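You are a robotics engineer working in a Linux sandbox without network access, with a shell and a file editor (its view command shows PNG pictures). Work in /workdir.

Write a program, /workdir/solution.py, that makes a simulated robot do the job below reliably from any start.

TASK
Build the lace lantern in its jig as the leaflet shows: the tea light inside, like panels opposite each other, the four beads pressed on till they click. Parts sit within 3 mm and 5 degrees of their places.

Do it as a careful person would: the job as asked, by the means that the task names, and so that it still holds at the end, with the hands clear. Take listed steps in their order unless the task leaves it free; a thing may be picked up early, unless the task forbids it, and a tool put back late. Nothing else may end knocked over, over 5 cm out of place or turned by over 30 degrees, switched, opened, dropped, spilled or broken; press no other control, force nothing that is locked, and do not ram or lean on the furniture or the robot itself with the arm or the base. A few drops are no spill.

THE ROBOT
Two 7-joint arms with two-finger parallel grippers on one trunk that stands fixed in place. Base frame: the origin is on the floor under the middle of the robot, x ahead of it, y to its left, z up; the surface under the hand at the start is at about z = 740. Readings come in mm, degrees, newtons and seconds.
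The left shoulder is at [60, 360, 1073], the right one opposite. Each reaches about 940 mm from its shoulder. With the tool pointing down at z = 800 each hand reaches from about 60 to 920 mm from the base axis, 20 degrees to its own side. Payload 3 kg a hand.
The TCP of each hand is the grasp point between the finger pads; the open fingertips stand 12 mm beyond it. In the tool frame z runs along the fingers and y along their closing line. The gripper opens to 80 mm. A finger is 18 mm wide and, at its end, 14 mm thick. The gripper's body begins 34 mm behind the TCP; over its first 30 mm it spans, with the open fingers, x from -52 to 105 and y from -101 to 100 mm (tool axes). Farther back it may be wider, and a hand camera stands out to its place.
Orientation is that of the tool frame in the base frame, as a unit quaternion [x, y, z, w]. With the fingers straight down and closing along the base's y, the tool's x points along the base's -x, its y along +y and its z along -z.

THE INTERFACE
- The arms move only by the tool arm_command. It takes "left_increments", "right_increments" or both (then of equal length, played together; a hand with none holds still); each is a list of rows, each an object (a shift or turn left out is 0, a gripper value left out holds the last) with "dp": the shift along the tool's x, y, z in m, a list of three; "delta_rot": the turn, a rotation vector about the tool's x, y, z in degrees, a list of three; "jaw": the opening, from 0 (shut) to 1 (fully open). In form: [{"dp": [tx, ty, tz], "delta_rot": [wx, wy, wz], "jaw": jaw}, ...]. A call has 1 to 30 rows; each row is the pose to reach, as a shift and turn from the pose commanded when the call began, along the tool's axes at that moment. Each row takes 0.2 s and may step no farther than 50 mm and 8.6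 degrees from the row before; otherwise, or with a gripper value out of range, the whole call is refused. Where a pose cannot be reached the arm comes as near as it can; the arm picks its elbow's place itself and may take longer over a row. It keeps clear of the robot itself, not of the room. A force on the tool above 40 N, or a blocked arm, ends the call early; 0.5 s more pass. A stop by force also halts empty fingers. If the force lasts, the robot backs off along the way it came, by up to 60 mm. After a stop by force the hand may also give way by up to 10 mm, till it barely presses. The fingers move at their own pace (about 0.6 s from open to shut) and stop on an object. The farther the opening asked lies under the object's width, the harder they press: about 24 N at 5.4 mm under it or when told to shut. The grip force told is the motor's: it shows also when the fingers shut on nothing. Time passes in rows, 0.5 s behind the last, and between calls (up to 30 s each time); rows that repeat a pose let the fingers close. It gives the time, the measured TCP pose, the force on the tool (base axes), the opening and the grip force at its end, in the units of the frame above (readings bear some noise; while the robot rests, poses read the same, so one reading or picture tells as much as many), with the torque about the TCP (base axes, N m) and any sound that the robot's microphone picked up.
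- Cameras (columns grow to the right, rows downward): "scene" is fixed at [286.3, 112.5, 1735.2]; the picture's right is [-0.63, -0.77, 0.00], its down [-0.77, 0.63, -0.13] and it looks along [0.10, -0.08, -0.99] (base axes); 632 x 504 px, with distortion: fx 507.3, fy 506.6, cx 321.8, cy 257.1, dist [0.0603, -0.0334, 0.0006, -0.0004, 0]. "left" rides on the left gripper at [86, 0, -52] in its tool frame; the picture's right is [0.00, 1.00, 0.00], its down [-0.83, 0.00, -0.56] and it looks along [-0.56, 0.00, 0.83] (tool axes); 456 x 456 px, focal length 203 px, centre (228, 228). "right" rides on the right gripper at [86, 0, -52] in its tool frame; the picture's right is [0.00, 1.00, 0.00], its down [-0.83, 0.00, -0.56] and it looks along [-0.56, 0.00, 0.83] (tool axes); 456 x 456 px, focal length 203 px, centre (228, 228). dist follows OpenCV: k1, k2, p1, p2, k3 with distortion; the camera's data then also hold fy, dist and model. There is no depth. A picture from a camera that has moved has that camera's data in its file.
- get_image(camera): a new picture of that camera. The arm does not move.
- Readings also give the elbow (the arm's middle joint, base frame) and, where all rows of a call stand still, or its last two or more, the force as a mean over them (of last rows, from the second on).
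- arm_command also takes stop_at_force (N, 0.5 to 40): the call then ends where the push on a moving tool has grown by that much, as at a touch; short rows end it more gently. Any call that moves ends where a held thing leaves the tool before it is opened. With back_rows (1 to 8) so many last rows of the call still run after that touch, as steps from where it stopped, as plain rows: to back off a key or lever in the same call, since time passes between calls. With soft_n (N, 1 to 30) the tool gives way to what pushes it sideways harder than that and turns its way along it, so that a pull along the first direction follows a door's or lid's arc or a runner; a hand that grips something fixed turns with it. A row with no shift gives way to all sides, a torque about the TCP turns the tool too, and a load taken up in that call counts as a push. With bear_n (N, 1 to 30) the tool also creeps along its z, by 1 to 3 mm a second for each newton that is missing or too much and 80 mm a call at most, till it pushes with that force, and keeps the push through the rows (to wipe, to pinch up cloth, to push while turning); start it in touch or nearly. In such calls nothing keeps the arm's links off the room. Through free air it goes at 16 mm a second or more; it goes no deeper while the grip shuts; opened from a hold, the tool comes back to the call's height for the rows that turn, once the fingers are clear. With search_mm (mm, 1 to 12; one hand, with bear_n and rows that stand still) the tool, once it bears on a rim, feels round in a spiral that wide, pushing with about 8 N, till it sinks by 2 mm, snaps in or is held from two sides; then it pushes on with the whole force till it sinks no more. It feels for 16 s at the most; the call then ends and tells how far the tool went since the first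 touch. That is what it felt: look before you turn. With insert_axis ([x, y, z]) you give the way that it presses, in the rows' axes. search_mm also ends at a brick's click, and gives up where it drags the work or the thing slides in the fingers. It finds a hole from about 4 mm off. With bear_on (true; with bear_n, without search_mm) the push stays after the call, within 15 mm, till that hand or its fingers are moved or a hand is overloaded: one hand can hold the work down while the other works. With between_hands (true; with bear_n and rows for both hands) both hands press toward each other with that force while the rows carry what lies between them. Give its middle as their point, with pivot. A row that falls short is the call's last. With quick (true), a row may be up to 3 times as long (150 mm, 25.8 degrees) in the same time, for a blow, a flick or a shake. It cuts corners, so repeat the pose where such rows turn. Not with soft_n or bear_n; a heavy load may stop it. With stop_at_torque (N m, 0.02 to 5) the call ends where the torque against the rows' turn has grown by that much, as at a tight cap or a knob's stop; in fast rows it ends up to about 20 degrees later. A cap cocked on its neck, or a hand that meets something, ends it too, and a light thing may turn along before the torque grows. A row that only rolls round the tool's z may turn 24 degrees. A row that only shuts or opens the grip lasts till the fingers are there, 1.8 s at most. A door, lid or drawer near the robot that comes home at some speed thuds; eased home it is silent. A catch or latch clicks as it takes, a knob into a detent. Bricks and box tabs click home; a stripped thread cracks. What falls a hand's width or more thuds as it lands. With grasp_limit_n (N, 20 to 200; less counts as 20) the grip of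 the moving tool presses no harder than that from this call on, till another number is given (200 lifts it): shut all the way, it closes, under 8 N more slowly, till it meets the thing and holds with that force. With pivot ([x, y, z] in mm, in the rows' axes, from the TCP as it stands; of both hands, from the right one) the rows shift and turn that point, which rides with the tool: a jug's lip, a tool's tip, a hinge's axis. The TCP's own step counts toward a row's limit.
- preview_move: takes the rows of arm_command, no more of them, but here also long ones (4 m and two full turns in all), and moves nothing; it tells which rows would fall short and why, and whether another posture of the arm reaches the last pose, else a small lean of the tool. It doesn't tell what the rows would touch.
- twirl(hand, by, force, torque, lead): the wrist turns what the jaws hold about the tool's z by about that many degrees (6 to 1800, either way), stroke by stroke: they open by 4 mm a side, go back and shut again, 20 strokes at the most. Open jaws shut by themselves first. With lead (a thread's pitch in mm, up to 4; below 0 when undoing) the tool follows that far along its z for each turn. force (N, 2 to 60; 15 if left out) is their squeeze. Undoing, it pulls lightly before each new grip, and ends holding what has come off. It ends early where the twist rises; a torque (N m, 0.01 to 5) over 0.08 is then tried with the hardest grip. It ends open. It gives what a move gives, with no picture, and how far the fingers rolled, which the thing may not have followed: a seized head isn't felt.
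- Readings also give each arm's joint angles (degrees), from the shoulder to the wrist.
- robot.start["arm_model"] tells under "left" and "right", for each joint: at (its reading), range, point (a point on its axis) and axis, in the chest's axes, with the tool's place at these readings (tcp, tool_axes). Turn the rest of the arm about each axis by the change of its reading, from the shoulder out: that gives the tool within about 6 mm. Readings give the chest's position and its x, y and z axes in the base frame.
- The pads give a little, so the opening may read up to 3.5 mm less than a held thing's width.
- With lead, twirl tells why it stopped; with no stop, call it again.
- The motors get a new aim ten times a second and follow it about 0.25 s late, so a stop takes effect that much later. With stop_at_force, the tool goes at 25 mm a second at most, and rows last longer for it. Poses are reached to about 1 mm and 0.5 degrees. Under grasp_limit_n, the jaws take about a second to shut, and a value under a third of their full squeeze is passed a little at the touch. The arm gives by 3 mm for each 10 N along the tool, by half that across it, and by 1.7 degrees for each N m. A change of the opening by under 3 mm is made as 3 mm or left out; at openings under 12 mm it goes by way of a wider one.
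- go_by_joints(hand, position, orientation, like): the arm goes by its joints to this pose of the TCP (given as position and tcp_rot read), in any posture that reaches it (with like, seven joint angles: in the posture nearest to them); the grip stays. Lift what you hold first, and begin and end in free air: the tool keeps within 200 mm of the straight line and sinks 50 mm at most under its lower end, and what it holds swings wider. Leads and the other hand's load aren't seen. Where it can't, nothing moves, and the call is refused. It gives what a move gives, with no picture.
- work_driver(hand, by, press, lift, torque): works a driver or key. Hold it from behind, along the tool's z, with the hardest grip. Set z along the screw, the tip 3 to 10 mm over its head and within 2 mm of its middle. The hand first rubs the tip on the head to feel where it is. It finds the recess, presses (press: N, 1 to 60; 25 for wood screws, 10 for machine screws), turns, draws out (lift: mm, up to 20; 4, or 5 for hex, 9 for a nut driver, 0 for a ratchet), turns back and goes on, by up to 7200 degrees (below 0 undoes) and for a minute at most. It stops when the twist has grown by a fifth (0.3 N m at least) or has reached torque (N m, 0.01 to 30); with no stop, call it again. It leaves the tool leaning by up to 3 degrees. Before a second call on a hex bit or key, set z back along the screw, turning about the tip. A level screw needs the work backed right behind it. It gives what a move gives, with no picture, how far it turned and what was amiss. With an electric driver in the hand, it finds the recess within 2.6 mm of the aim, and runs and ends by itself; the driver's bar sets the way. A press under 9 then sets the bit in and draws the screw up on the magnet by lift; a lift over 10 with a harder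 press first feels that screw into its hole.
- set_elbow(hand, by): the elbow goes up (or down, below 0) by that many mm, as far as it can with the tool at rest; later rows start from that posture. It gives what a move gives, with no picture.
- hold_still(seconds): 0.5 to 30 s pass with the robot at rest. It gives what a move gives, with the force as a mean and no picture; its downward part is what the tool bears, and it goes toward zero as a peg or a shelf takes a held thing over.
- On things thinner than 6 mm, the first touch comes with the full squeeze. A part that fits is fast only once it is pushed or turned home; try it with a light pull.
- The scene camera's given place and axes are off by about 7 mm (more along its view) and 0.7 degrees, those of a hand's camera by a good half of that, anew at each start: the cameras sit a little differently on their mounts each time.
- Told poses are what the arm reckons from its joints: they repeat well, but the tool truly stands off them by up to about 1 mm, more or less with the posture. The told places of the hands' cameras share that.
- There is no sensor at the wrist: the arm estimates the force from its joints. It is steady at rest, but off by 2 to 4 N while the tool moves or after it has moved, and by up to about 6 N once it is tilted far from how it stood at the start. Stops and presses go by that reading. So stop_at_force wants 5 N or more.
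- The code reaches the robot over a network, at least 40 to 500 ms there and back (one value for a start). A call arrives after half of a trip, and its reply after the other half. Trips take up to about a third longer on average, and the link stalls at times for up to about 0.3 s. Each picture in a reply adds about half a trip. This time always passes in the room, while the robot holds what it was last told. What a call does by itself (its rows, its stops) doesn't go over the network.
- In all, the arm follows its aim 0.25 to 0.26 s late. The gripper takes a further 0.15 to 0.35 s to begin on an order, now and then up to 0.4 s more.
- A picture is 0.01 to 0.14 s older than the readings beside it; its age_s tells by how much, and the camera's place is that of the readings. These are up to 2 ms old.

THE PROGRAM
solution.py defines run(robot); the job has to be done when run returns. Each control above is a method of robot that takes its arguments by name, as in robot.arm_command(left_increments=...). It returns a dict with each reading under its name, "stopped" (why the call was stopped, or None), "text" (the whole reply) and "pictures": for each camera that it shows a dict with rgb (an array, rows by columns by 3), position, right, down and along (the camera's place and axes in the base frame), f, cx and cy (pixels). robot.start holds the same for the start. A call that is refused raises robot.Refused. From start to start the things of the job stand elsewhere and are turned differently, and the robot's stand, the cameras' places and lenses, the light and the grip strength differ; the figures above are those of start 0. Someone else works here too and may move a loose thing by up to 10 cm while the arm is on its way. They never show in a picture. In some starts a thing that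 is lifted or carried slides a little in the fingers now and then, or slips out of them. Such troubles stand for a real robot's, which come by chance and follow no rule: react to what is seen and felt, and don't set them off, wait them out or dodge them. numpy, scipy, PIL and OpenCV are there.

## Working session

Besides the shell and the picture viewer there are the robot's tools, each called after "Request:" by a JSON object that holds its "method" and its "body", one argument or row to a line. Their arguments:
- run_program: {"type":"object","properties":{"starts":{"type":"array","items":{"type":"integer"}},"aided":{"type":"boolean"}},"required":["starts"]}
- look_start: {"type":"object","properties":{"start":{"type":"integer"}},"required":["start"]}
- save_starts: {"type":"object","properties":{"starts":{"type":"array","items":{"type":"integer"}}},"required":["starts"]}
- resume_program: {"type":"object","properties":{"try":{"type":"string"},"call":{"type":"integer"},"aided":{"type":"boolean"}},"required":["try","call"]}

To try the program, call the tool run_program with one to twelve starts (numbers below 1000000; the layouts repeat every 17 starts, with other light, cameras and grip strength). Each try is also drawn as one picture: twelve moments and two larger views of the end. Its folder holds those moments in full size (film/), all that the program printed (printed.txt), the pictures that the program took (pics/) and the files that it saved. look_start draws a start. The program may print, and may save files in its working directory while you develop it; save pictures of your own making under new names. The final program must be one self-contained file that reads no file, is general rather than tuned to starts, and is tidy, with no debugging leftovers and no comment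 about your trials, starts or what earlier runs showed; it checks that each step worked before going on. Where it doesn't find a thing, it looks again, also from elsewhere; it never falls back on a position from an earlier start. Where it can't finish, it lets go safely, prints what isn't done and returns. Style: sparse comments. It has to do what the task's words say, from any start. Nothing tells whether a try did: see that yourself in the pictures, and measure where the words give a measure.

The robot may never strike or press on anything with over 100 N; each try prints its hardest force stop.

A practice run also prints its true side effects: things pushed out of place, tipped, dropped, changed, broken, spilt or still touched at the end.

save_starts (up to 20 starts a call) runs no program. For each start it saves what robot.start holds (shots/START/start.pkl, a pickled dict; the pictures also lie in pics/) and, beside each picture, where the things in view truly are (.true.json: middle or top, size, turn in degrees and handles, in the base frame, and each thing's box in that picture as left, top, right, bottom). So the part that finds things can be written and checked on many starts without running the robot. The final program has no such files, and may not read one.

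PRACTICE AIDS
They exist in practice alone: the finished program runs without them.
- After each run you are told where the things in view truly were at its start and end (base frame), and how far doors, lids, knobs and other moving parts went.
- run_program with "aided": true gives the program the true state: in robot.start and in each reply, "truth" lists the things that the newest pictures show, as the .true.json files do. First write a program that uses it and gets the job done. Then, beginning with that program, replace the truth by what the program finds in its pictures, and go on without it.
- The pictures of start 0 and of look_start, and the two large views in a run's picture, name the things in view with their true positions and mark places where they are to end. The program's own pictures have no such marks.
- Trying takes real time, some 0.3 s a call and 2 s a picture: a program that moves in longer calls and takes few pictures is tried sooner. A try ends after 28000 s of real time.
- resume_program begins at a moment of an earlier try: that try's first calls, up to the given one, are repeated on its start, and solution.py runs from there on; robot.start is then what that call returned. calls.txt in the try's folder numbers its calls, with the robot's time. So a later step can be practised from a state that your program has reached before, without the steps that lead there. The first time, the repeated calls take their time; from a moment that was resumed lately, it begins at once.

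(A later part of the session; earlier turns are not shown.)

```bash
cd /workdir && cat src/d_arm.py src/e_kit.py
```

```text
# The arms

class Setback(Exception):
    """A step did not work; the job looks again and makes another attempt."""


class Linkage:
    """An arm's joints, from the model that the robot gives; poses are in the base frame."""

    def __init__(self, readings, name):
        model = readings['arm_model'][name]
        self.zero, self.limits, self.points, self.axes = (np.array(model[key]) for key in ('at', 'range', 'point', 'axis'))
        self.chest, self.tool = at(*readings['chest position']), at(*model['tcp'])
        self.chest[:3, :3], self.tool[:3, :3] = np.transpose(readings['chest axes']), np.transpose(model['tool_axes'])
        along, across = unit(self.points[4] - self.points[3]), self.axes[3]
        elbow = at(*self.points[3])
        elbow[:3, :3] = np.c_[np.cross(across, along), across, along]
        self.forearm = elbow @ column(75, -60, norm(self.points[4] - self.points[3]) + 40)
        self.seeds = grid(range(-20, 81, 20), (-25, 5, 35), [0], (90, 120, 150), (-70, 0, 70), (25, 60, 95), range(-195, 106, 50))
        self.seeded = KDTree(self.features(self.frames(self.seeds)[:, -1] @ self.tool))

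    @staticmethod
    def features(poses):
        return (poses[:, :3] * [150, 150, 300, 1]).reshape(-1, 12)

    def frames(self, joints):
        """For rows of joint angles, how each link has moved."""
        turns = (joints - self.zero)[..., None] * self.axes
        steps = twist(np.concatenate([0 * turns, turns], -1))
        steps[..., :3, 3] = self.points - (steps[..., :3, :3] @ self.points[..., None])[..., 0]
        return np.stack(list(itertools.accumulate([self.chest, *steps.swapaxes(0, 1)], np.matmul))[1:], 1)

    def solve(self, poses):
        """Joint angles for each pose, with the elbow up and not swung out; NaN where there are none."""
        joints = self.seeds[self.seeded.query(self.features(poses))[1]]
        upright = np.array([0, 0, 1, 0, 0.03, 0, 0])
        for damping in np.geomspace(10, 0.02, 10):
            frames = self.frames(joints)
            tools, turned = frames[:, -1] @ self.tool, frames[..., :3, :3]
            axes = (turned @ self.axes[..., None])[..., 0]
            levers = tools[:, None, :3, 3] - (turned @ self.points[..., None])[..., 0] - frames[..., :3, 3]
            slopes = np.concatenate([np.radians(np.cross(axes, levers)), 4 * axes], -1)
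            turn = Rotation.from_matrix(poses[:, :3, :3] @ tools[:, :3, :3].swapaxes(1, 2))
            error = np.c_[(poses - tools)[:, :3, 3], 4 * turn.as_rotvec(degrees=True)]
            step = np.linalg.solve(slopes @ slopes.swapaxes(1, 2) + damping * np.diag(upright + 0.2),
                                   slopes @ error[..., None] - (damping * upright * joints)[..., None])
            joints = np.clip(joints + np.clip(step[..., 0], -25, 25), *(self.limits + [6, -6]).T)
        return np.where(norm(error, axis=1, keepdims=True) < 2, joints, np.nan)


class Arm:
    def __init__(self, robot, readings, name, side):
        self.robot, self.readings, self.name, self.side = robot, readings, name, side
        self.linkage = Linkage(readings, name)
        self.kit = at(550, 0, SURFACE_HEIGHT - TABLE_Z)
        self.mount, self.offset, self.birch = np.eye(4), np.zeros(3), np.array([0.03, -0.09])
        self.load = self.grip = self.origin = None
        self.snapped = self.dropped = False
        self.mishaps = []

    @property
    def told(self):
        pose = at(*self.readings[self.name + '_position'])
        pose[:3, :3] = Rotation.from_quat(self.readings[self.name + '_tcp_rot']).as_matrix()
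        return pose

    @property
    def pose(self):
        return inv(self.kit) @ self.told

    @property
    def opening(self):
        return self.readings[self.name + '_gripper_width']

    @property
    def joints(self):
        return np.array(self.readings[self.name + '_joint angles'])

    def postures(self, poses):
        return self.linkage.solve(self.kit @ poses) if len(poses) else np.zeros((0, 7))

    def bodies(self, joints, opening=80):
        """The forearm, the hand and its load, with room for it to slide down, at rows of joint angles."""
        frames, hand = inv(self.kit) @ self.linkage.frames(joints), hand_boxes(opening)
        if self.load:
            load = grown(self.grip @ self.load.shape.boxes, 5)
            hand = np.r_[hand, load, at(*-20 * self.pose[2, :3]) @ load]
        return np.concatenate([frames[:, 3:4] @ self.linkage.forearm, frames[:, 6:] @ self.linkage.tool @ hand], 1)

    def strain(self, poses):
        """How awkward each pose is for the arm; infinite where it is out of reach."""
        joints = self.postures(poses)
        share = np.abs(joints - self.linkage.limits.mean(1)) / np.ptp(self.linkage.limits, axis=1) * 2
        costs = 2 * (share ** 10).sum(1) + share[:, 6] + np.abs(joints[:, 0]) / 40 + np.abs(joints[:, 2]) / 15
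        costs += np.maximum(20 - joints[:, 5], 0) / 20
        for mishap in self.mishaps:
            costs += 3 * (norm(Linkage.features(poses - mishap), axis=1) < 70)
        return np.nan_to_num(costs, nan=np.inf)

    def path(self, *stops, step=45.0, turn=5.8):
        """Poses that ease along straight lines through the stops."""
        poses, start = [], self.pose
        for end in stops:
            change = untwist(inv(start) @ end)
            count = int(np.ceil(1.25 * max(norm(change[:3]) / step, norm(change[3:]) / turn, 0.1)))
            shares = np.arange(1, count + 1) / count
            poses += list(start @ twist(np.outer(shares - 0.04 * np.sin(2 * np.pi * shares), change))) + [end]
            start = end
        return poses

    def rows(self, poses, origin, jaw=None):
        changes = [untwist(inv(origin) @ pose) for pose in poses]
        grip = {} if jaw is None else {'jaw': float(np.clip(jaw / 80, 0, 1))}
        return {self.name + '_increments': [dict(dp=list(c[:3] / 1000), delta_rot=list(c[3:]), **grip) for c in changes]}

    def command(self, control, **arguments):
        """Calls one of the robot's controls; tells whether something stopped it."""
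        try:
            self.readings.update(control(**arguments))
        except self.robot.Refused as refusal:
            raise Setback(f'a move was refused: {refusal}')
        stopped = self.readings['stopped']
        if stopped and 'as was asked' not in stopped: log('STOPPED', self.name, stopped[:110], untwist(self.pose)[:3])  #dbg
        self.snapped |= 'snap' in self.readings['text'].partition('heard:')[2]
        if self.load and (self.opening < 0.5 or 'left the tool' in (stopped or '')):
            self.dropped = True
            raise Setback('it slipped out of the fingers')
        return bool(stopped)

    def play(self, poses, jaw=None, **options):
        """Runs through the poses; tells whether something stopped the tool."""
        origin = self.pose
        for k in range(0, len(poses), 30):
            if self.command(self.robot.arm_command, **self.rows(poses[k:k + 30], origin, jaw), **options):
                return True
            origin = poses[k:k + 30][-1]
        return False

    def go(self, *stops, **pace):
        """A straight move through free air."""
        for _ in range(2):
            if self.play(self.path(*stops, **pace)):
                raise Setback('the arm was stopped on its way')
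            if apart(stops[-1], self.pose) < 3:
                return
            stops = stops[-1:]
        raise Setback('the arm fell short')

    def swing(self, pose, joints):
        told = self.kit @ pose
        if self.command(self.robot.go_by_joints, hand=self.name, position=list(told[:3, 3]), like=list(joints),
                        orientation=list(Rotation.from_matrix(told[:3, :3]).as_quat())):
            raise Setback('the arm was stopped on its way')

    def reaches(self, pose):
        return 'fall short' not in self.robot.preview_move(**self.rows([pose], self.pose))['text']

    def shifts(self, *offsets, **options):
        """Runs through these offsets from where the tool stands, without turning it."""
        return self.play([at(*offset) @ self.pose for offset in offsets], **options)

    def lift(self, height, step=15):
        self.go(at(z=height) @ self.pose, step=step)

    def lower(self, depth, force, step=1.5):
        return self.shifts(*np.linspace(0, -depth, int(depth / step) + 2)[1:, None] * UP, stop_at_force=force)

    def feel_in(self):
        """Feels round for a hole under the held part."""
        self.play([self.pose] * 3, bear_n=6, search_mm=3, insert_axis=list(-self.pose[2, :3]))

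    def settle(self, tip, target, across, along):
        """Brings a point that rides with the tool to its target within these tolerances, arriving from above."""
        for gain in (0.8, 0.6, 0.5, 0.4, 0.4):
            error = target - placed(self.pose, tip)
            if norm(error[:2]) < across and abs(error[2]) < along:
                break
            self.shifts(*[gain * error + lift * UP for lift in (2, 2, 1, 0)])

    def set_jaw(self, opening):
        self.load, self.dropped = None, False
        self.play([self.pose], opening)


# The kit

class Kind:
    """A kind of part: how it is held, how deep it goes into its seat, how it comes and how it may land.

    Contacts are where the pads take it, and holds are where on the pads, as the tool's x and z; the best come first.
    """

    def __init__(self, name, count, width, depth, contacts, holds, rests, falls, spares):
        self.name, self.count, self.width, self.depth = name, count, width, depth
        self.shape, self.opening = SHAPES[name], max(width + 11, 14)
        self.rests, self.falls, self.spares = ([self.resting(pose) for pose in poses] for poses in (rests, falls, spares))
        grips = [(tool_pose(contact, 0, lean) @ at(-x, 0, -z), 0.4 * (j + k))
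                 for (j, contact), (k, (x, z)) in itertools.product(enumerate(contacts), enumerate(holds))
                 for lean in range(-100, 101, 10)]
        poses, costs = map(np.array, zip(*grips))
        free = clearance(poses[:, None] @ hand_boxes(width + 10), self.shape.boxes) > 2.5
        self.grips, self.costs = self.shape.turns[:, None] @ poses[free], costs[free]

    def resting(self, pose):
        """The pose moved so that its height is that of the part's lowest point."""
        return at(z=pose[2, 3] - placed(pose, self.shape.points)[:, 2].min()) @ pose


def tipped(*angles, lifts=(0,)):
    return [at(z=lift, pitch=angle) for angle in angles for lift in lifts]


CORNER_HOLDS = [(-4.5, 8.5), (4.5, 8.5)]
PANEL = dict(count=2, width=2, depth=POST_TOP, contacts=[(0, 0, 82.5)], holds=[(0, 3.5), (0, 6.5)], rests=tipped(0), spares=[],
             falls=[at(roll=roll) @ at(pitch=pitch) for roll in (90, 78, 62, 45, 28, 12) for pitch in (0, 90)] + [at(z=17, roll=90)])
KINDS = {kind.name: kind for kind in (
    Kind('post', count=4, width=16, depth=12, contacts=[(0, 0, 80), (0, 0, 88), (0, 0, 60)], holds=[(0, 6), (0, 10)] + CORNER_HOLDS,
         rests=[at(z=2)], spares=tipped(90),
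         falls=tipped(90, lifts=(0, 14, 18)) + tipped(0, lifts=(18,)) + tipped(15, 35, 55, 72, 82, 98, 108, 125, 145)),
    Kind('pink panel', **PANEL),
    Kind('teal panel', **PANEL),
    Kind('roof', count=1, width=16, depth=6, contacts=[(0, 0, 39)], holds=[(0, 3), (0, 6)] + CORNER_HOLDS,
         rests=tipped(0), spares=tipped(0), falls=tipped(0, lifts=(16, 124)) + tipped(15, 30, 50, 122)),
    Kind('frame', count=1, width=27, depth=17, contacts=[(0, 40.5, 4)], holds=[(0, 2), (0, 5), (0, 9)],
         rests=[at(z=8)], spares=tipped(0), falls=tipped(0, lifts=(0, 16, 133)) + tipped(8, 18, 35, 55, 75)),
    Kind('tea light', count=1, width=38, depth=5, contacts=[(0, 0, 12)], holds=[(0, 7), (0, 9)],
         rests=tipped(0), spares=tipped(0), falls=tipped(0, lifts=(18,)) + tipped(20, 90, 136)),
    Kind('bead', count=4, width=16, depth=9, contacts=[(0, 0, 8), (0, 0, 11)], holds=[(0, 5.5), (0, 8.5)] + CORNER_HOLDS,
         rests=tipped(0, 90), spares=tipped(0, 90), falls=tipped(0, 90, lifts=(16, 124))))}

# The leaflet's steps: each part's kind and its seat.
STEPS = ([('tea light', at(z=-5))] + [('post', at(x, y)) for x, y in CORNERS]
         + [('pink panel', at(x, 0, 0, 90)) for x in (SOCKET, -SOCKET)]
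         + [('teal panel', at(0, y)) for y in (SOCKET, -SOCKET)] + [('frame', at(z=POST_TOP))]
         + [('bead', at(x, y, FRAME_TOP)) for x, y in CORNERS] + [('roof', at(z=FRAME_TOP - 6))])
WORK_AREA = (-235, 200, -420, 420)
FAINT, CLEAR = 0.15, 0.35


class Part:
    """A part where it was last seen, and how well; seat is set once it is built in."""

    def __init__(self, name, pose, score=1.0, seat=None):
        self.name, self.shape, self.pose, self.score, self.seat = name, SHAPES[name], pose, score, seat
        self.sure = score > CLEAR and pose[2, 2] > 0.99

    @property
    def middle(self):
        return placed(self.pose, self.shape.middle)


def misfit(shape, pose, seat):
    """The seat turned the way that is nearest to the pose, and how far the pose is off it in mm and degrees."""
    options = seat @ shape.turns
    seat = options[np.argmax((options[:, :3, :3] * pose[:3, :3]).sum((1, 2)))]
    if shape.round:
        seat = seat @ at(yaw=untwist(inv(seat) @ pose)[5])
    return seat, norm(placed(pose, shape.middle) - placed(seat, shape.middle)), norm(untwist(inv(seat) @ pose)[3:])


def around(point, reach):
    return point[0] - reach, point[0] + reach, point[1] - reach, point[1] + reach


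class Table:
    """What is known to be on the table."""

    def __init__(self):
        self.base = Part('base', np.eye(4), seat=np.eye(4))
        self.parts = [self.base]
        self.fixtures = [at(yaw=90 * k) @ box(61, 68, -42, 42, MAT_Z, -6) for k in range(4)]
        self.mat = box(-600, 600, -900, 900, TABLE_Z, MAT_Z)
        self.lost_at, self.ghosts = {}, []

    def things(self, *without):
        return np.concatenate([self.fixtures, [at(z=-1) @ self.mat]]
                              + [part.pose @ part.shape.boxes for part in self.parts if part not in without])

    def obstacles(self, *without):
        return np.r_[self.things(*without), [self.mat, box(-600, 600, -900, 900, -100, TABLE_Z)]]

    def loose(self, name):
        return [part for part in self.parts if part.name == name and part.seat is None]

    def seated(self, name, near, within):
        return [part for part in self.parts if part.name == name and part.seat is not None
                and norm(part.seat[:2, 3] - near[:2, 3]) < within]

    def forget(self, part):
        if part in self.parts:
            self.parts.remove(part)
        self.lost_at[part.name] = part.middle

    def spot(self, name, views, area, count=1, fallen=False):
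        """New parts of a kind that the pictures show in an area."""
        kind = KINDS[name]
        if count < 1 or not views:
            return []
        boxes = np.concatenate([self.things()] + [ghost.pose @ ghost.shape.boxes for ghost in self.ghosts if ghost.name == name])
        found = search(kind.shape, kind.rests, views, boxes, area, self.mat, count)
        if fallen:
            other = search(kind.shape, kind.falls, views, boxes, area, self.mat, count, tilted=True)
            found = sorted(found + [(score - 0.05, pose) for score, pose in other], key=lambda entry: -entry[0])[:count]
        log('spot', name, *[(score, untwist(pose)) for score, pose in found])  #dbg
        return [Part(name, pose, score) for score, pose in found if score > FAINT]

    def follow(self, part, views, shift):
        boxes = self.things(part)
        for view in views:
            view.block(boxes)
        return refine(part.shape, part.pose, views, boxes, shift)

    def survey(self, views):
        self.fixtures.append(find_leaflet(views))
        self.mat = find_mat(views)
        for names in (('post', 'teal panel', 'pink panel', 'roof', 'frame'), KINDS):
            for name in names:
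                self.parts += self.spot(name, views, WORK_AREA, KINDS[name].count - len(self.loose(name)))
            self.parts[1:] = [Part(part.name, *self.follow(part, views, 2)[::-1]) for part in self.parts[1:]]
            if names is not KINDS:
                self.parts = [part for part in self.parts if part.sure]
        self.note_holders()

    def note_holders(self):
        """Adds the stand and the rails that the parts came in to the obstacles."""
        posts, frames, pinks, teals = ([part.pose for part in self.loose(name) if part.sure]
                                       for name in ('post', 'frame', 'pink panel', 'teal panel'))
        if posts:
            (x0, y0), (x1, y1) = np.min(posts, 0)[:2, 3] - 11, np.max(posts, 0)[:2, 3] + 11
            self.fixtures.append(box(x0, x1, y0, y1, MAT_Z, -4.5))
        self.fixtures += [pose @ box(-31, 31, y - 4, y + 4, 0, 17) for pose in pinks + teals for y in (-6.5, 6.5)]
        self.fixtures += [at(*pose[:3, 3]) @ box(-42, 42, y - 6, y + 6, -8, -0.5) for pose in frames for y in (-40, 40)]

    def check(self, part, views):
        """Measures a part that should be in its seat, and gives its score."""
        boxes, foot = self.things(part), at(*part.seat[:3, 3])
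        for view in views:
            view.block(boxes)
        seat, twirl = misfit(part.shape, part.pose, part.seat)[0], 0.01 if part.shape.round else 1.0
        play, tilt = (0.25, 0.8) if part.name == 'post' else (0.7, 0.3)
        pose = climb(part.shape, seat, views, [play, play, 0, tilt, tilt, twirl], (1.6, 1.2, 0.9), foot)
        part.pose = fit(part.shape, pose, views, boxes, [play, play, 0.5, tilt, tilt, twirl], foot)
        score = outline_score(part.shape, part.pose[None], views, 1.2)[0]
        log('  check', part.name, score, untwist(inv(foot) @ part.pose @ inv(seat) @ foot))  #dbg
        return score

    def goal(self, part, seat, views):
        """The seat as the parts that form it really stand."""
        if part.name in ('tea light', 'post'):
            return seat
        if part.name in ('bead', 'roof'):
            frame = self.seated('frame', seat, 100)[0]
            self.check(frame, views)
            actual = frame.pose @ inv(misfit(frame.shape, frame.pose, frame.seat)[0]) @ seat
            return at(*(actual - seat)[:2, 3]) @ seat
        posts = self.seated('post', seat, 70 if part.name == 'frame' else 50)
        for post in posts:
            self.check(post, views)
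        feet = np.array([post.seat[:2, 3] - seat[:2, 3] for post in posts])
        leans = np.array([placed(post.pose, POST_TOP * UP)[:2] - post.seat[:2, 3] for post in posts])
        yaw = np.degrees((feet[:, 0] * leans[:, 1] - feet[:, 1] * leans[:, 0]).sum() / (feet ** 2).sum())
        return at(*(seat[:3, 3] + [*leans.mean(0), 0]), yaw) @ at(*-seat[:3, 3]) @ seat

    def held_pose(self, part, tool, views):
        """Measures a part in the fingers, where it can slide and swing in the plane of the pads."""
        shape, boxes, twirl = part.shape, self.things(part), 0.01 if part.shape.round else 1.0
        for view in views:
            view.block(boxes)
        kept = fit(shape, part.pose, views, boxes, [0.7, 0.5, 0.7, 0.4, 0.5, twirl], tool, (3, 2.5, 2, 1.5))
        swings = twist(grid([0], [0], [0], [0], np.arange(-15, 15.1, 1.5), [0]))
        slides = grid(np.arange(-6, 6.1, 1.5), [0], np.arange(-9, 30, 1.5))
        slides = np.r_[slides, np.arange(3, 30, 1.5)[:, None] * -tool[2, :3] * [1, 0, 1]]
        poses = (tool @ twist(np.c_[slides, 0 * slides])[:, None] @ swings @ inv(tool) @ kept).reshape(-1, 4, 4)
        slid = poses[np.argmax(support(shape, poses, views, 1.2))]
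        slid = fit(shape, slid, views, boxes, [1.5, 0.3, 1.5, 0.3, 1.5, twirl], tool, (3, 2.5, 2, 1.5))
        old, new = support(shape, np.array([kept, slid]), views, 1.0)
        log('held', old, untwist(inv(tool) @ kept @ inv(part.pose) @ tool), new, untwist(inv(tool) @ slid @ inv(part.pose) @ tool))  #dbg
        return slid if new > 1.05 * old + 0.02 else kept


# Planning a grasp

Plan = collections.namedtuple('Plan', 'cost part arm opening grasp goal')


def cramp(tools, opening, obstacles):
    """A cost for the hand's lean and for how little room it has to come straight down; infinite where it has none."""
    hand = hand_boxes(opening, 9.0)
    lean = np.degrees(np.arccos(np.clip(-tools[:, 2, 2], -1, 1)))
    gaps = np.where((np.abs(tools[:, 2, 1]) < 0.4) & (lean < 95), 12.0, 0.0)
    for height in (0, 8, 22, 45, 80, 115):
        free = gaps > 3.5
        gap = clearance((at(z=height) @ tools[free])[:, None] @ hand, obstacles, 12.0 if height else 4.0)
        gaps[free] = np.minimum(gaps[free], gap if height else 12 * (gap > 3.5))
    return np.where(gaps > 3.5, (lean / 25) ** 2 + (12 - gaps) / 4, np.inf)


def easiest(arm, tools, costs):
    """For each grip, the least cost over the part's turns, and the turn that has it."""
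    costs = costs.reshape(tools.shape[:2]).copy()
    usable = np.isfinite(costs)
    costs[usable] += arm.strain(tools[usable])
    return costs.min(0), costs.argmin(0)


def best_plan(arms, part, pose, seat, obstacles):
    """The easiest way to take a part from a pose to a seat; its cost is infinite if there is none."""
    kind = KINDS[part.name]
    grasps, ends = pose @ kind.grips, seat @ kind.grips
    wide, narrow = (cramp(grasps.reshape(-1, 4, 4), kind.opening + more, obstacles).reshape(grasps.shape[:2]) for more in (7, 0))
    possible = np.isfinite(narrow).any(0)
    setting = np.full(narrow.shape, np.inf)
    setting[:, possible] = cramp(ends[:, possible].reshape(-1, 4, 4), kind.opening, obstacles).reshape(len(ends), -1)
    options = []
    for arm in arms:
        (first, takes), (last, puts) = easiest(arm, grasps, np.minimum(wide, narrow + 1)), easiest(arm, ends, setting)
        costs = kind.costs + first + last
        k = np.argmin(costs)
        opening = kind.opening + 7 * (wide < narrow + 1)[takes[k], k]
        options.append(Plan(costs[k], part, arm, opening, grasps[takes[k], k], ends[puts[k], k] @ inv(kind.grips[takes[k], k])))
    return min(options, key=lambda plan: plan.cost)


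def plan_into_the_open(arms, table, part, seat):
    """The easiest way to put an awkwardly placed part down where there is room round it."""
    obstacles, things = table.obstacles(part), table.things(part)
    spots = grid(np.arange(-150, 80, 20), np.arange(-300, 301, 20), [MAT_Z])
    spots = spots[(ground(1.1 * spots, table.mat) == MAT_Z) & (norm((spots - part.middle)[:, :2], axis=1) > 40)]
    gaps = clearance((twist(np.c_[spots, 0 * spots]) @ column(1, 0, 150))[:, None], things[things[:, 2, 3] > MAT_Z], 100.0)
    spot = spots[np.argmax(gaps - norm(spots - (-150, 0, 0), axis=1) / 8)]
    options = [(np.inf, Plan(np.inf, part, *[None] * 4))]
    for rest in KINDS[part.name].spares:
        for yaw in range(0, 360, 45 if rest[2, 2] < 0.99 else 360):
            target = at(*spot, yaw) @ at(*-placed(rest, part.shape.middle)[:2]) @ rest
            plan = best_plan(arms, part, part.pose, target, obstacles)
            if np.isfinite(plan.cost):
                options.append((plan.cost + best_plan(arms, part, target, seat, obstacles).cost, plan))
    return min(options, key=lambda option: option[0])[1]
```

```bash
cd /workdir && cat src/f_job.py
```

```text
# The job

CAMERA = np.array([[0, -0.829, -0.559, 86], [1, 0, 0, 0], [0, -0.559, 0.829, -52], [0, 0, 0, 1]])


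def camera_on(target, distance, yaw, lean):
    """The tool pose from which the camera sees the target clear of the fingers."""
    pose = tool_pose((0, 0, 0), yaw, lean)
    return at(*(target - placed(pose, CAMERA[:3, 3] + distance * np.array([-0.375, 0, 0.927])))) @ pose


class Job:
    def __init__(self, robot):
        self.robot, self.readings = robot, dict(robot.start)
        self.arms = [Arm(robot, self.readings, 'left', 1), Arm(robot, self.readings, 'right', -1)]
        self.table = Table()
        self.upset, self.unfound = False, set()

    def other(self, arm):
        return self.arms[arm is self.arms[0]]

    def look(self, arm):
        picture = self.robot.get_image(camera=arm.name)['pictures'][arm.name]
        return View(picture, arm, [(each, each.told @ hand_boxes(each.opening)) for each in self.arms])

    # Moving

    def route(self, arm, end, opening):
        """The lowest poses over the tool and over the end between which the arm can swing by its joints."""
        start, idle = arm.pose, self.other(arm)
        obstacles = np.r_[self.table.obstacles(arm.load), idle.bodies(idle.joints[None], idle.opening)[0]]
        heights = min(start[2, 3], end[2, 3]) + np.arange(0, 340, 20)
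        ups, overs = (raised(pose, np.maximum(heights - pose[2, 3], 0)) for pose in (start, end))
        firsts = np.where(heights[:, None] > start[2, 3], arm.postures(ups), arm.joints)
        for up, over, first, last in zip(ups, overs, firsts, arm.postures(overs)):
            if np.isfinite(first + last).all():
                sweep = np.linspace(first, last, 12 + int(np.abs(first - last).max() / 4))
                if clearance(arm.bodies(sweep, opening), obstacles).min() > 15:
                    return up, over, last
        raise Setback('there is no clear way')

    def move(self, arm, end, opening=80):
        """Straight up, across by the joints and straight down; an empty hand takes the opening on the way."""
        opening = arm.opening if arm.load else opening
        if apart(end, arm.pose) < 3 and abs(opening - arm.opening) < 4:
            return
        up, over, joints = self.route(arm, end, max(opening, arm.opening))
        if apart(up, arm.pose) > 3:
            arm.go(up, step=30)
        arm.swing(over, joints)
        if not arm.load and abs(opening - arm.opening) > 3:
            arm.set_jaw(opening)
        if apart(end, arm.pose) > 3:
            arm.go(end, step=30)

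    def step_aside(self, arm):
        self.move(arm, tool_pose((-40, 330 * arm.side, 320), -20 * arm.side))

    def travel(self, arm, end, opening=80):
        self.step_aside(self.other(arm))
        self.move(arm, end, opening)

    def watch(self, holder, end):
        """Brings the idle hand to where it sees best how the part sits between the other hand's pads."""
        arm, part, tool = self.other(holder), holder.load, holder.pose
        part.pose = tool @ holder.grip
        target = 0.7 * placed(part.pose, part.shape.middle * 0.5) + 0.3 * placed(end @ holder.grip, part.shape.middle * 0.5)
        poses = np.array([camera_on(target, distance, -yaw * arm.side, lean) for yaw in range(-15, 136, 15)
                          for distance, lean in ((240, 45), (270, 30), (290, 48), (320, 32), (380, 25))])
        poses = poses[np.isfinite(arm.strain(poses))]
        busy = holder.bodies(np.linspace(holder.joints, np.nan_to_num(holder.postures(end[None])[0]), 3), 50)
        obstacles = np.r_[self.table.obstacles(part), busy.reshape(-1, 4, 4)]
        poses, merits = poses[clearance(arm.bodies(arm.postures(poses)), obstacles, 30.0) > 25], []
        for pose in poses:
            camera = Camera(pose @ CAMERA, np.r_[tool @ hand_boxes(holder.opening), pose @ hand_boxes(80)])
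            points, _, _, length, gradient = camera.edges(part.shape, part.pose, self.table.things(part))
            slopes = jacobian(tool, points, gradient)[:, [0, 2, 4]]
            merits.append(np.linalg.slogdet(slopes.T * length @ slopes + np.eye(3))[1])
        for k in np.argsort(merits - arm.strain(poses) / 10)[::-1][:8]:
            with contextlib.suppress(Setback):
                self.move(arm, poses[k])
                log('watch', merits[k], max(merits), untwist(poses[k] @ CAMERA)[:3], arm.joints.round())  #dbg
                if holder.reaches(end):
                    return
        self.step_aside(arm)

    # Looking round

    def tour(self, arm, stops):
        """Pictures from those of the poses that the arm gets to."""
        views = []
        for pose in stops:
            with contextlib.suppress(Setback):
                self.travel(arm, pose)
                views.append(self.look(arm))
        if len(views) < len(stops): log('tour', len(views), len(stops))  #dbg
        return views

    def views_of(self, target, distance):
        """Pictures of a place from several sides, from no nearer than the distance."""
        arm, obstacles, stops = self.arms[int(target[1] < 0)], self.table.obstacles(), []
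        things = self.table.things()
        things = things[clearance(things[:, None], (at(*target) @ column(1, -1, 1))[None]) > 3]
        for yaw in (55, -5, -65, -125):
            poses = np.array([camera_on(target, distance + more, yaw * arm.side, lean)
                              for more in (0, 40, 80, 130) for lean in (10, -10, 25)])
            poses = poses[np.isfinite(arm.strain(poses)) & (clearance(poses[:, None] @ hand_boxes(80), obstacles, 25.0) > 20)]
            eyes = (poses @ CAMERA)[:, :3, 3]
            stops += [pose for pose, eye in zip(poses, eyes) if first_hit(eye, (target - eye)[None], things)[0] > 1][:1]
        if len(stops) < 2:
            stops += [camera_on(target, 330, yaw * arm.side, -15) for yaw in (0, -90)]
        return self.tour(arm, stops)

    def find_base(self):
        for x, y in ((540, 200), (470, 140), (620, 260)):
            views = []
            for arm in self.arms:
                pose = inv(arm.kit) @ tool_pose((x, y * arm.side, 1120), 0, -20)
                arm.go(at(z=(pose - arm.pose)[2, 3]) @ arm.pose)
                arm.swing(pose, arm.postures(pose[None])[0])
                views.append(self.look(arm))
            for score, pose in search(BASE, [at(z=-MAT_Z)], views, NOTHING, around((0, 0), 250), self.table.mat):
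                log('base', score, untwist(pose))  #dbg
                if score > 0.25:
                    pose = misfit(BASE, np.eye(4), at(*pose[:2, 3], 0, untwist(pose)[5]))[0]
                    for arm in self.arms:
                        arm.kit = arm.kit @ pose
                    return views
        raise Setback('the base is not to be seen')

    def prepare(self):
        """Finds the base, calibrates each hand's camera on it and surveys the table."""
        self.table = Table()
        views = self.find_base()
        unknown = [box(-250, 150, -400, 400, MAT_Z, 115), box(150, 400, -400, 400, MAT_Z, 60), box(240, 400, -400, 400, 60, 240)]
        self.table.fixtures += unknown
        for arm in self.arms:
            stops = [tool_pose((30, y * arm.side, 230), 0, -20) for y in (230, 90)]
            stops += [camera_on(np.zeros(3), 240, yaw * arm.side, lean) for yaw, lean in ((65, -5), (0, 20), (-70, -5))]
            stops += [camera_on(80 * UP, 300, -50 * arm.side, 30)]
            views += self.tour(arm, stops)
            calibrate(arm, [view for view in views if view.arm is arm])
            log('cal', arm.name, untwist(arm.kit), untwist(arm.mount), [norm(v.own_error[:3, 3]).round(2) for v in views if v.arm is arm])  #dbg
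        del self.table.fixtures[-len(unknown):]
        self.table.survey(views)
        keep('survey', self, views)  #dbg
        return True

    def confirm(self, part, fallen):
        """Close looks at a doubtful part; tells whether it is there."""
        views = self.views_of(part.middle, 110 + 2.5 * part.shape.radius)
        self.table.forget(part)
        found = self.table.spot(part.name, views, around(part.middle, 15 + part.shape.radius), fallen=fallen)
        keep('confirm', self, views, part=part, pose=(found or [part])[0].pose)  #dbg
        if found and found[0].score > (FAINT if part.name == 'bead' else 0.25):
            found[0].sure = True
            self.table.parts += found
            return True
        self.table.ghosts.append(part)
        return False

    def hunt(self, name):
        """Looks for a missing part round the place where it was lost, then all over the table."""
        last = self.table.lost_at.get(name, np.zeros(3))
        places = sorted(grid([-120, 80], [-270, -90, 90, 270]), key=lambda place: norm(place - last[:2]))
        for x, y in [np.clip(last[:2], (-160, -330), (100, 330))] + places:
            views = self.views_of(np.array([x, y, 10]), 260)
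            keep('hunt', self, views)  #dbg
            for part in self.table.spot(name, views, around((x, y), 140), 2, fallen=True):
                self.table.parts.append(part)
                if self.confirm(part, True):
                    return True
        self.table.ghosts.clear()
        return False

    def take_stock(self):
        """Makes sure of doubtful parts and looks for missing ones, since they may lie in the way."""
        for part in [part for part in self.table.parts if not part.sure]:
            self.confirm(part, part.pose[2, 2] < 0.99 and part.name != 'bead')
        for name, kind in KINDS.items():
            while name not in self.unfound and sum(part.name == name for part in self.table.parts) < kind.count:
                if not self.hunt(name):
                    self.unfound.add(name)

    def lantern_views(self):
        """A picture from each hand, tied to the base."""
        views = [self.look(arm) for arm in self.arms]
        for view in views:
            anchor(view, self.table.things(self.table.base))
        return views

    # Taking a part

    def take(self, plan):
        """Looks at the part once more from just above, and grips it."""
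        arm, part, kind, table = plan.arm, plan.part, KINDS[plan.part.name], self.table
        log('plan', part.name, arm.name, plan.cost, plan.opening, part.middle, 'grip', untwist(inv(part.pose) @ plan.grasp)[:3], 'lean', np.degrees(np.arccos(-0.9999999 * np.array([plan.grasp[2, 2], (plan.goal @ inv(part.pose) @ plan.grasp)[2, 2]]))))  #dbg
        arm.mishaps.append(plan.grasp)
        self.travel(arm, at(z=40) @ plan.grasp, plan.opening)
        views = [self.look(arm)]
        score, pose = table.follow(part, views, 1.5)
        rest = at(*-part.pose[:2, 3], -ground(part.middle, table.mat)) @ part.pose
        nearby = search(part.shape, [rest], views, table.things(part), around(part.middle, 40 + part.shape.radius), table.mat)
        log('hover', part.score, score, untwist(pose @ inv(part.pose) @ at(*part.middle)) - np.r_[part.middle, 0, 0, 0], 'nearby', *[(s, (p - part.pose)[:3, 3]) for s, p in nearby])  #dbg
        keep('hover', self, views, part=part, pose=pose)  #dbg
        if score < 0.4 * min(part.score, 0.6) or any(other > score + 0.15 and misfit(part.shape, there, pose)[1] > 4 for other, there in nearby):
            table.forget(part)
            raise Setback('it is no longer where it was')
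        shift = placed(pose, part.shape.middle) - part.middle
        pose = at(*np.clip(shift[:2], -4, 4)) @ part.pose if part.shape.round or pose[2, 2] < 0.99 else pose
        grasp, part.pose = pose @ inv(part.pose) @ plan.grasp, pose
        arm.go(at(z=40) @ grasp)
        part.sure = False
        if arm.play(arm.path(grasp, step=6), stop_at_force=8) and arm.pose[2, 3] > grasp[2, 3] + 2:
            raise Setback('the hand met something on the way down')
        arm.settle(np.zeros(3), grasp[:3, 3], 1.0, 1.0)
        arm.set_jaw(0)
        log('grip', arm.opening, untwist(inv(grasp) @ arm.pose))  #dbg
        if not max(kind.width - 4, 0.5) < arm.opening < kind.width + 2.5:
            arm.set_jaw(plan.opening)
            raise Setback('the fingers did not get it')
        arm.grip = inv(arm.pose) @ pose
        arm.grip[1, 3] = (inv(grasp) @ pose)[1, 3]
        arm.load, arm.origin, part.sure = part, pose, True
        arm.mishaps.pop()

    def carry(self, arm, pose):
        """Takes the held part to a pose."""
        arm.lift(16, 8)
        self.travel(arm, pose @ inv(arm.grip))

    def release(self, arm, opening):
        arm.load.pose = arm.pose @ arm.grip
        arm.set_jaw(opening)
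        arm.lift(45)

    def put_down(self, arm, pose):
        """Sets the held part down outside the lantern."""
        part = arm.load
        self.carry(arm, at(z=40) @ pose)
        arm.lower(44, 6)
        if part.name == 'post' and (arm.pose @ arm.grip - pose)[2, 3] > 6:
            arm.feel_in()
        self.release(arm, KINDS[part.name].opening)
        part.sure = False

    def move_into_the_open(self, part, seat):
        """Tells whether the hand could get at the part."""
        plan = plan_into_the_open(self.arms, self.table, part, seat)
        log('into the open', part.name, part.middle, plan.cost)  #dbg
        if np.isfinite(plan.cost):
            self.take(plan)
            self.put_down(plan.arm, plan.goal)
        return np.isfinite(plan.cost)

    def clear_the_way(self):
        """Moves what the lantern would hem in once it stands."""
        self.take_stock()
        table = self.table
        for name, seat in (next(step for step in STEPS if step[0] == name) for name in ('bead', 'roof')):
            earlier = [step for step in STEPS if step[0] not in ('bead', 'roof')]
            lantern = np.concatenate([pose @ SHAPES[each].boxes for each, pose in earlier])
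            for part in table.loose(name):
                rest = table.obstacles(part, *[other for other in table.parts if other.name in dict(earlier)])
                now, later = (best_plan(self.arms, part, part.pose, seat, boxes).cost for boxes in (rest, np.r_[rest, lantern]))
                if later >= now + 3:
                    self.move_into_the_open(part, seat)
        return True

    # Setting it in

    def measure(self, arm):
        part, tool = arm.load, arm.pose
        part.pose = tool @ arm.grip
        views = self.lantern_views()
        part.pose = self.table.held_pose(part, tool, views)
        keep('measure', self, views, part=part, pose=part.pose, tool=tool, grip=arm.grip)  #dbg
        arm.grip = inv(tool) @ part.pose
        return views

    def start_panel(self, arm, goal, side):
        """One lower corner into its groove, then the other, so that the panel's length need not fit at once."""
        def tool(x, z, tilt):
            return goal @ at(side * (37.5 + x), 0, POST_TOP + z, 0, side * tilt) @ at(-side * 37.5) @ inv(arm.grip)
        start, corner = tool(-1.2, 2.5, 3.5), placed(arm.grip, [side * 15, 0, 0])
        arm.go(at(z=2) @ start, start)
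        arm.settle(corner, placed(start, corner), 0.4, 1.0)
        stops = [tool(-1.2, -2, 3.5), tool(1, -2.5, 3.5), tool(1, -8, 3.5), tool(0, -14, 0)]
        return not arm.play(arm.path(*stops, step=1.6, turn=0.9), stop_at_force=5)

    def insert(self, arm, goal, attempt):
        """Lowers the held part into its seat; tells whether it went all the way."""
        name, depth = arm.load.name, KINDS[arm.load.name].depth

        def height():
            return (arm.pose @ arm.grip)[2, 3] - goal[2, 3]
        arm.snapped = False
        if 'panel' in name:
            if not self.start_panel(arm, goal, np.sign(goal[:3, 0] @ arm.pose[:3, 0]) * (-1) ** attempt):
                log('no start', height())  #dbg
                return False
            arm.lower(height() - 5, 10, 4)
            arm.lower(min(height(), 8) + 4, 7)
        else:
            arm.go(at(z=depth + 3) @ goal @ inv(arm.grip))
            arm.settle(arm.grip[:3, 3], goal[:3, 3] + (depth + 3) * UP, 0.4, 1.0)
            arm.lower(height() + 5, 6)
        log('height', height())  #dbg
        if name == 'post' and height() > 6:
            arm.feel_in()
            log('searched', height(), untwist(inv(goal) @ arm.pose @ arm.grip))  #dbg
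        if name == 'bead':
            for force in (20, 30):
                if height() < 5 and not arm.snapped:
                    arm.lower(0.4 * force + 2, force)
                    log('pressed', height(), arm.snapped)  #dbg
            return height() < 3
        return height() < min(depth / 2, 4)

    def set_in(self, arm, seat):
        """Carries the held part over its seat, measures it there and sets it in."""
        part, kind = arm.load, KINDS[arm.load.name]
        self.carry(arm, at(z=kind.depth + 32) @ seat)
        self.watch(arm, seat @ inv(arm.grip))
        for attempt in range(6):
            self.measure(arm)
            seat = misfit(part.shape, part.pose, seat)[0]
            arm.go(at(z=kind.depth + 7) @ seat @ inv(arm.grip))
            goal = self.table.goal(part, seat, self.measure(arm))
            aside = 0.45 * min(attempt, 3) * (attempt > 1) * np.array([np.cos(2.4 * attempt), np.sin(2.4 * attempt)])
            if self.insert(arm, at(*aside) @ goal, attempt):
                return
            arm.lift(seat[2, 3] + kind.depth + 20 - (arm.pose @ arm.grip)[2, 3], 10)
        arm.mishaps.append(seat @ inv(arm.grip))
        raise Setback('it would not go in')

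    def press_bead(self, arm, seat):
        """Pushes a bead that sits on its pin home with the fingertips."""
        tip = tool_pose(seat[:3, 3] + 36 * UP, -40 * arm.side)
        self.travel(arm, at(z=20) @ tip, 0)
        arm.go(tip, step=8)
        for force in (20, 32):
            if not arm.snapped:
                arm.lower(0.4 * force + 5, force)
        arm.lift(45)

    def fit_part(self, name, seat):
        """One try at a step; tells whether it is done."""
        table, kind = self.table, KINDS[name]
        self.unfound.discard(name)
        self.take_stock()
        if not table.loose(name):
            raise Setback('it is not to be found')
        plan = min((best_plan(self.arms, part, part.pose, seat, table.obstacles(part)) for part in table.loose(name)),
                   key=lambda plan: plan.cost)
        arm, part = plan.arm, plan.part
        if plan.cost > 14 and self.move_into_the_open(part, seat):
            return False
        if np.isinf(plan.cost):
            part.sure = False
            raise Setback('the hand cannot get at it')
        self.take(plan)
        self.set_in(arm, plan.goal)
        self.release(arm, kind.opening)
        part.seat = plan.goal
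        if name == 'bead' and not arm.snapped:
            self.press_bead(arm, seat)
        views = self.lantern_views()
        score = table.check(part, views)
        log('placed', score)  #dbg
        keep('placed', self, views, part=part, pose=part.pose)  #dbg
        if score < 0.1:
            table.forget(part)
            raise Setback('it is not seen in its place')
        return True

    def recover(self):
        """Puts back what is still held, and lifts the hands."""
        for arm in self.arms:
            if arm.load and arm.dropped:
                arm.load.pose = arm.pose @ arm.grip
                self.table.forget(arm.load)
                self.table.ghosts.clear()
                arm.load = None
            if arm.load:
                self.put_down(arm, arm.origin)
            elif arm.pose[2, 3] < 150:
                arm.lift(50)
        self.upset = False

    def persist(self, title, step, *arguments):
        """Tries a step until it is done; tells whether it is."""
        log('==', title, self.readings['time_s'])  #dbg
        for _ in range(10):
            try:
                if self.upset:
                    self.recover()
                if step(*arguments):
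                    return True
            except Setback as setback:
                log('SETBACK', title, setback)  #dbg
                print(f'{title}: {setback}')
                self.upset = True
        return False

    def withdraw(self):
        for arm in self.arms:
            self.step_aside(arm)
        return True

    def build(self):
        steps = [(name, self.fit_part, name, seat) for name, seat in STEPS]
        steps[:1] = [('survey', self.prepare), steps[0], ('making room', self.clear_the_way)]
        while steps and self.persist(*steps[0]):
            del steps[0]
        self.persist('clearing the hands', self.withdraw)
        print('Not done: ' + ', '.join(step[0] for step in steps) if steps else 'The lantern is built.')


def run(robot):
    Job(robot).build()
```

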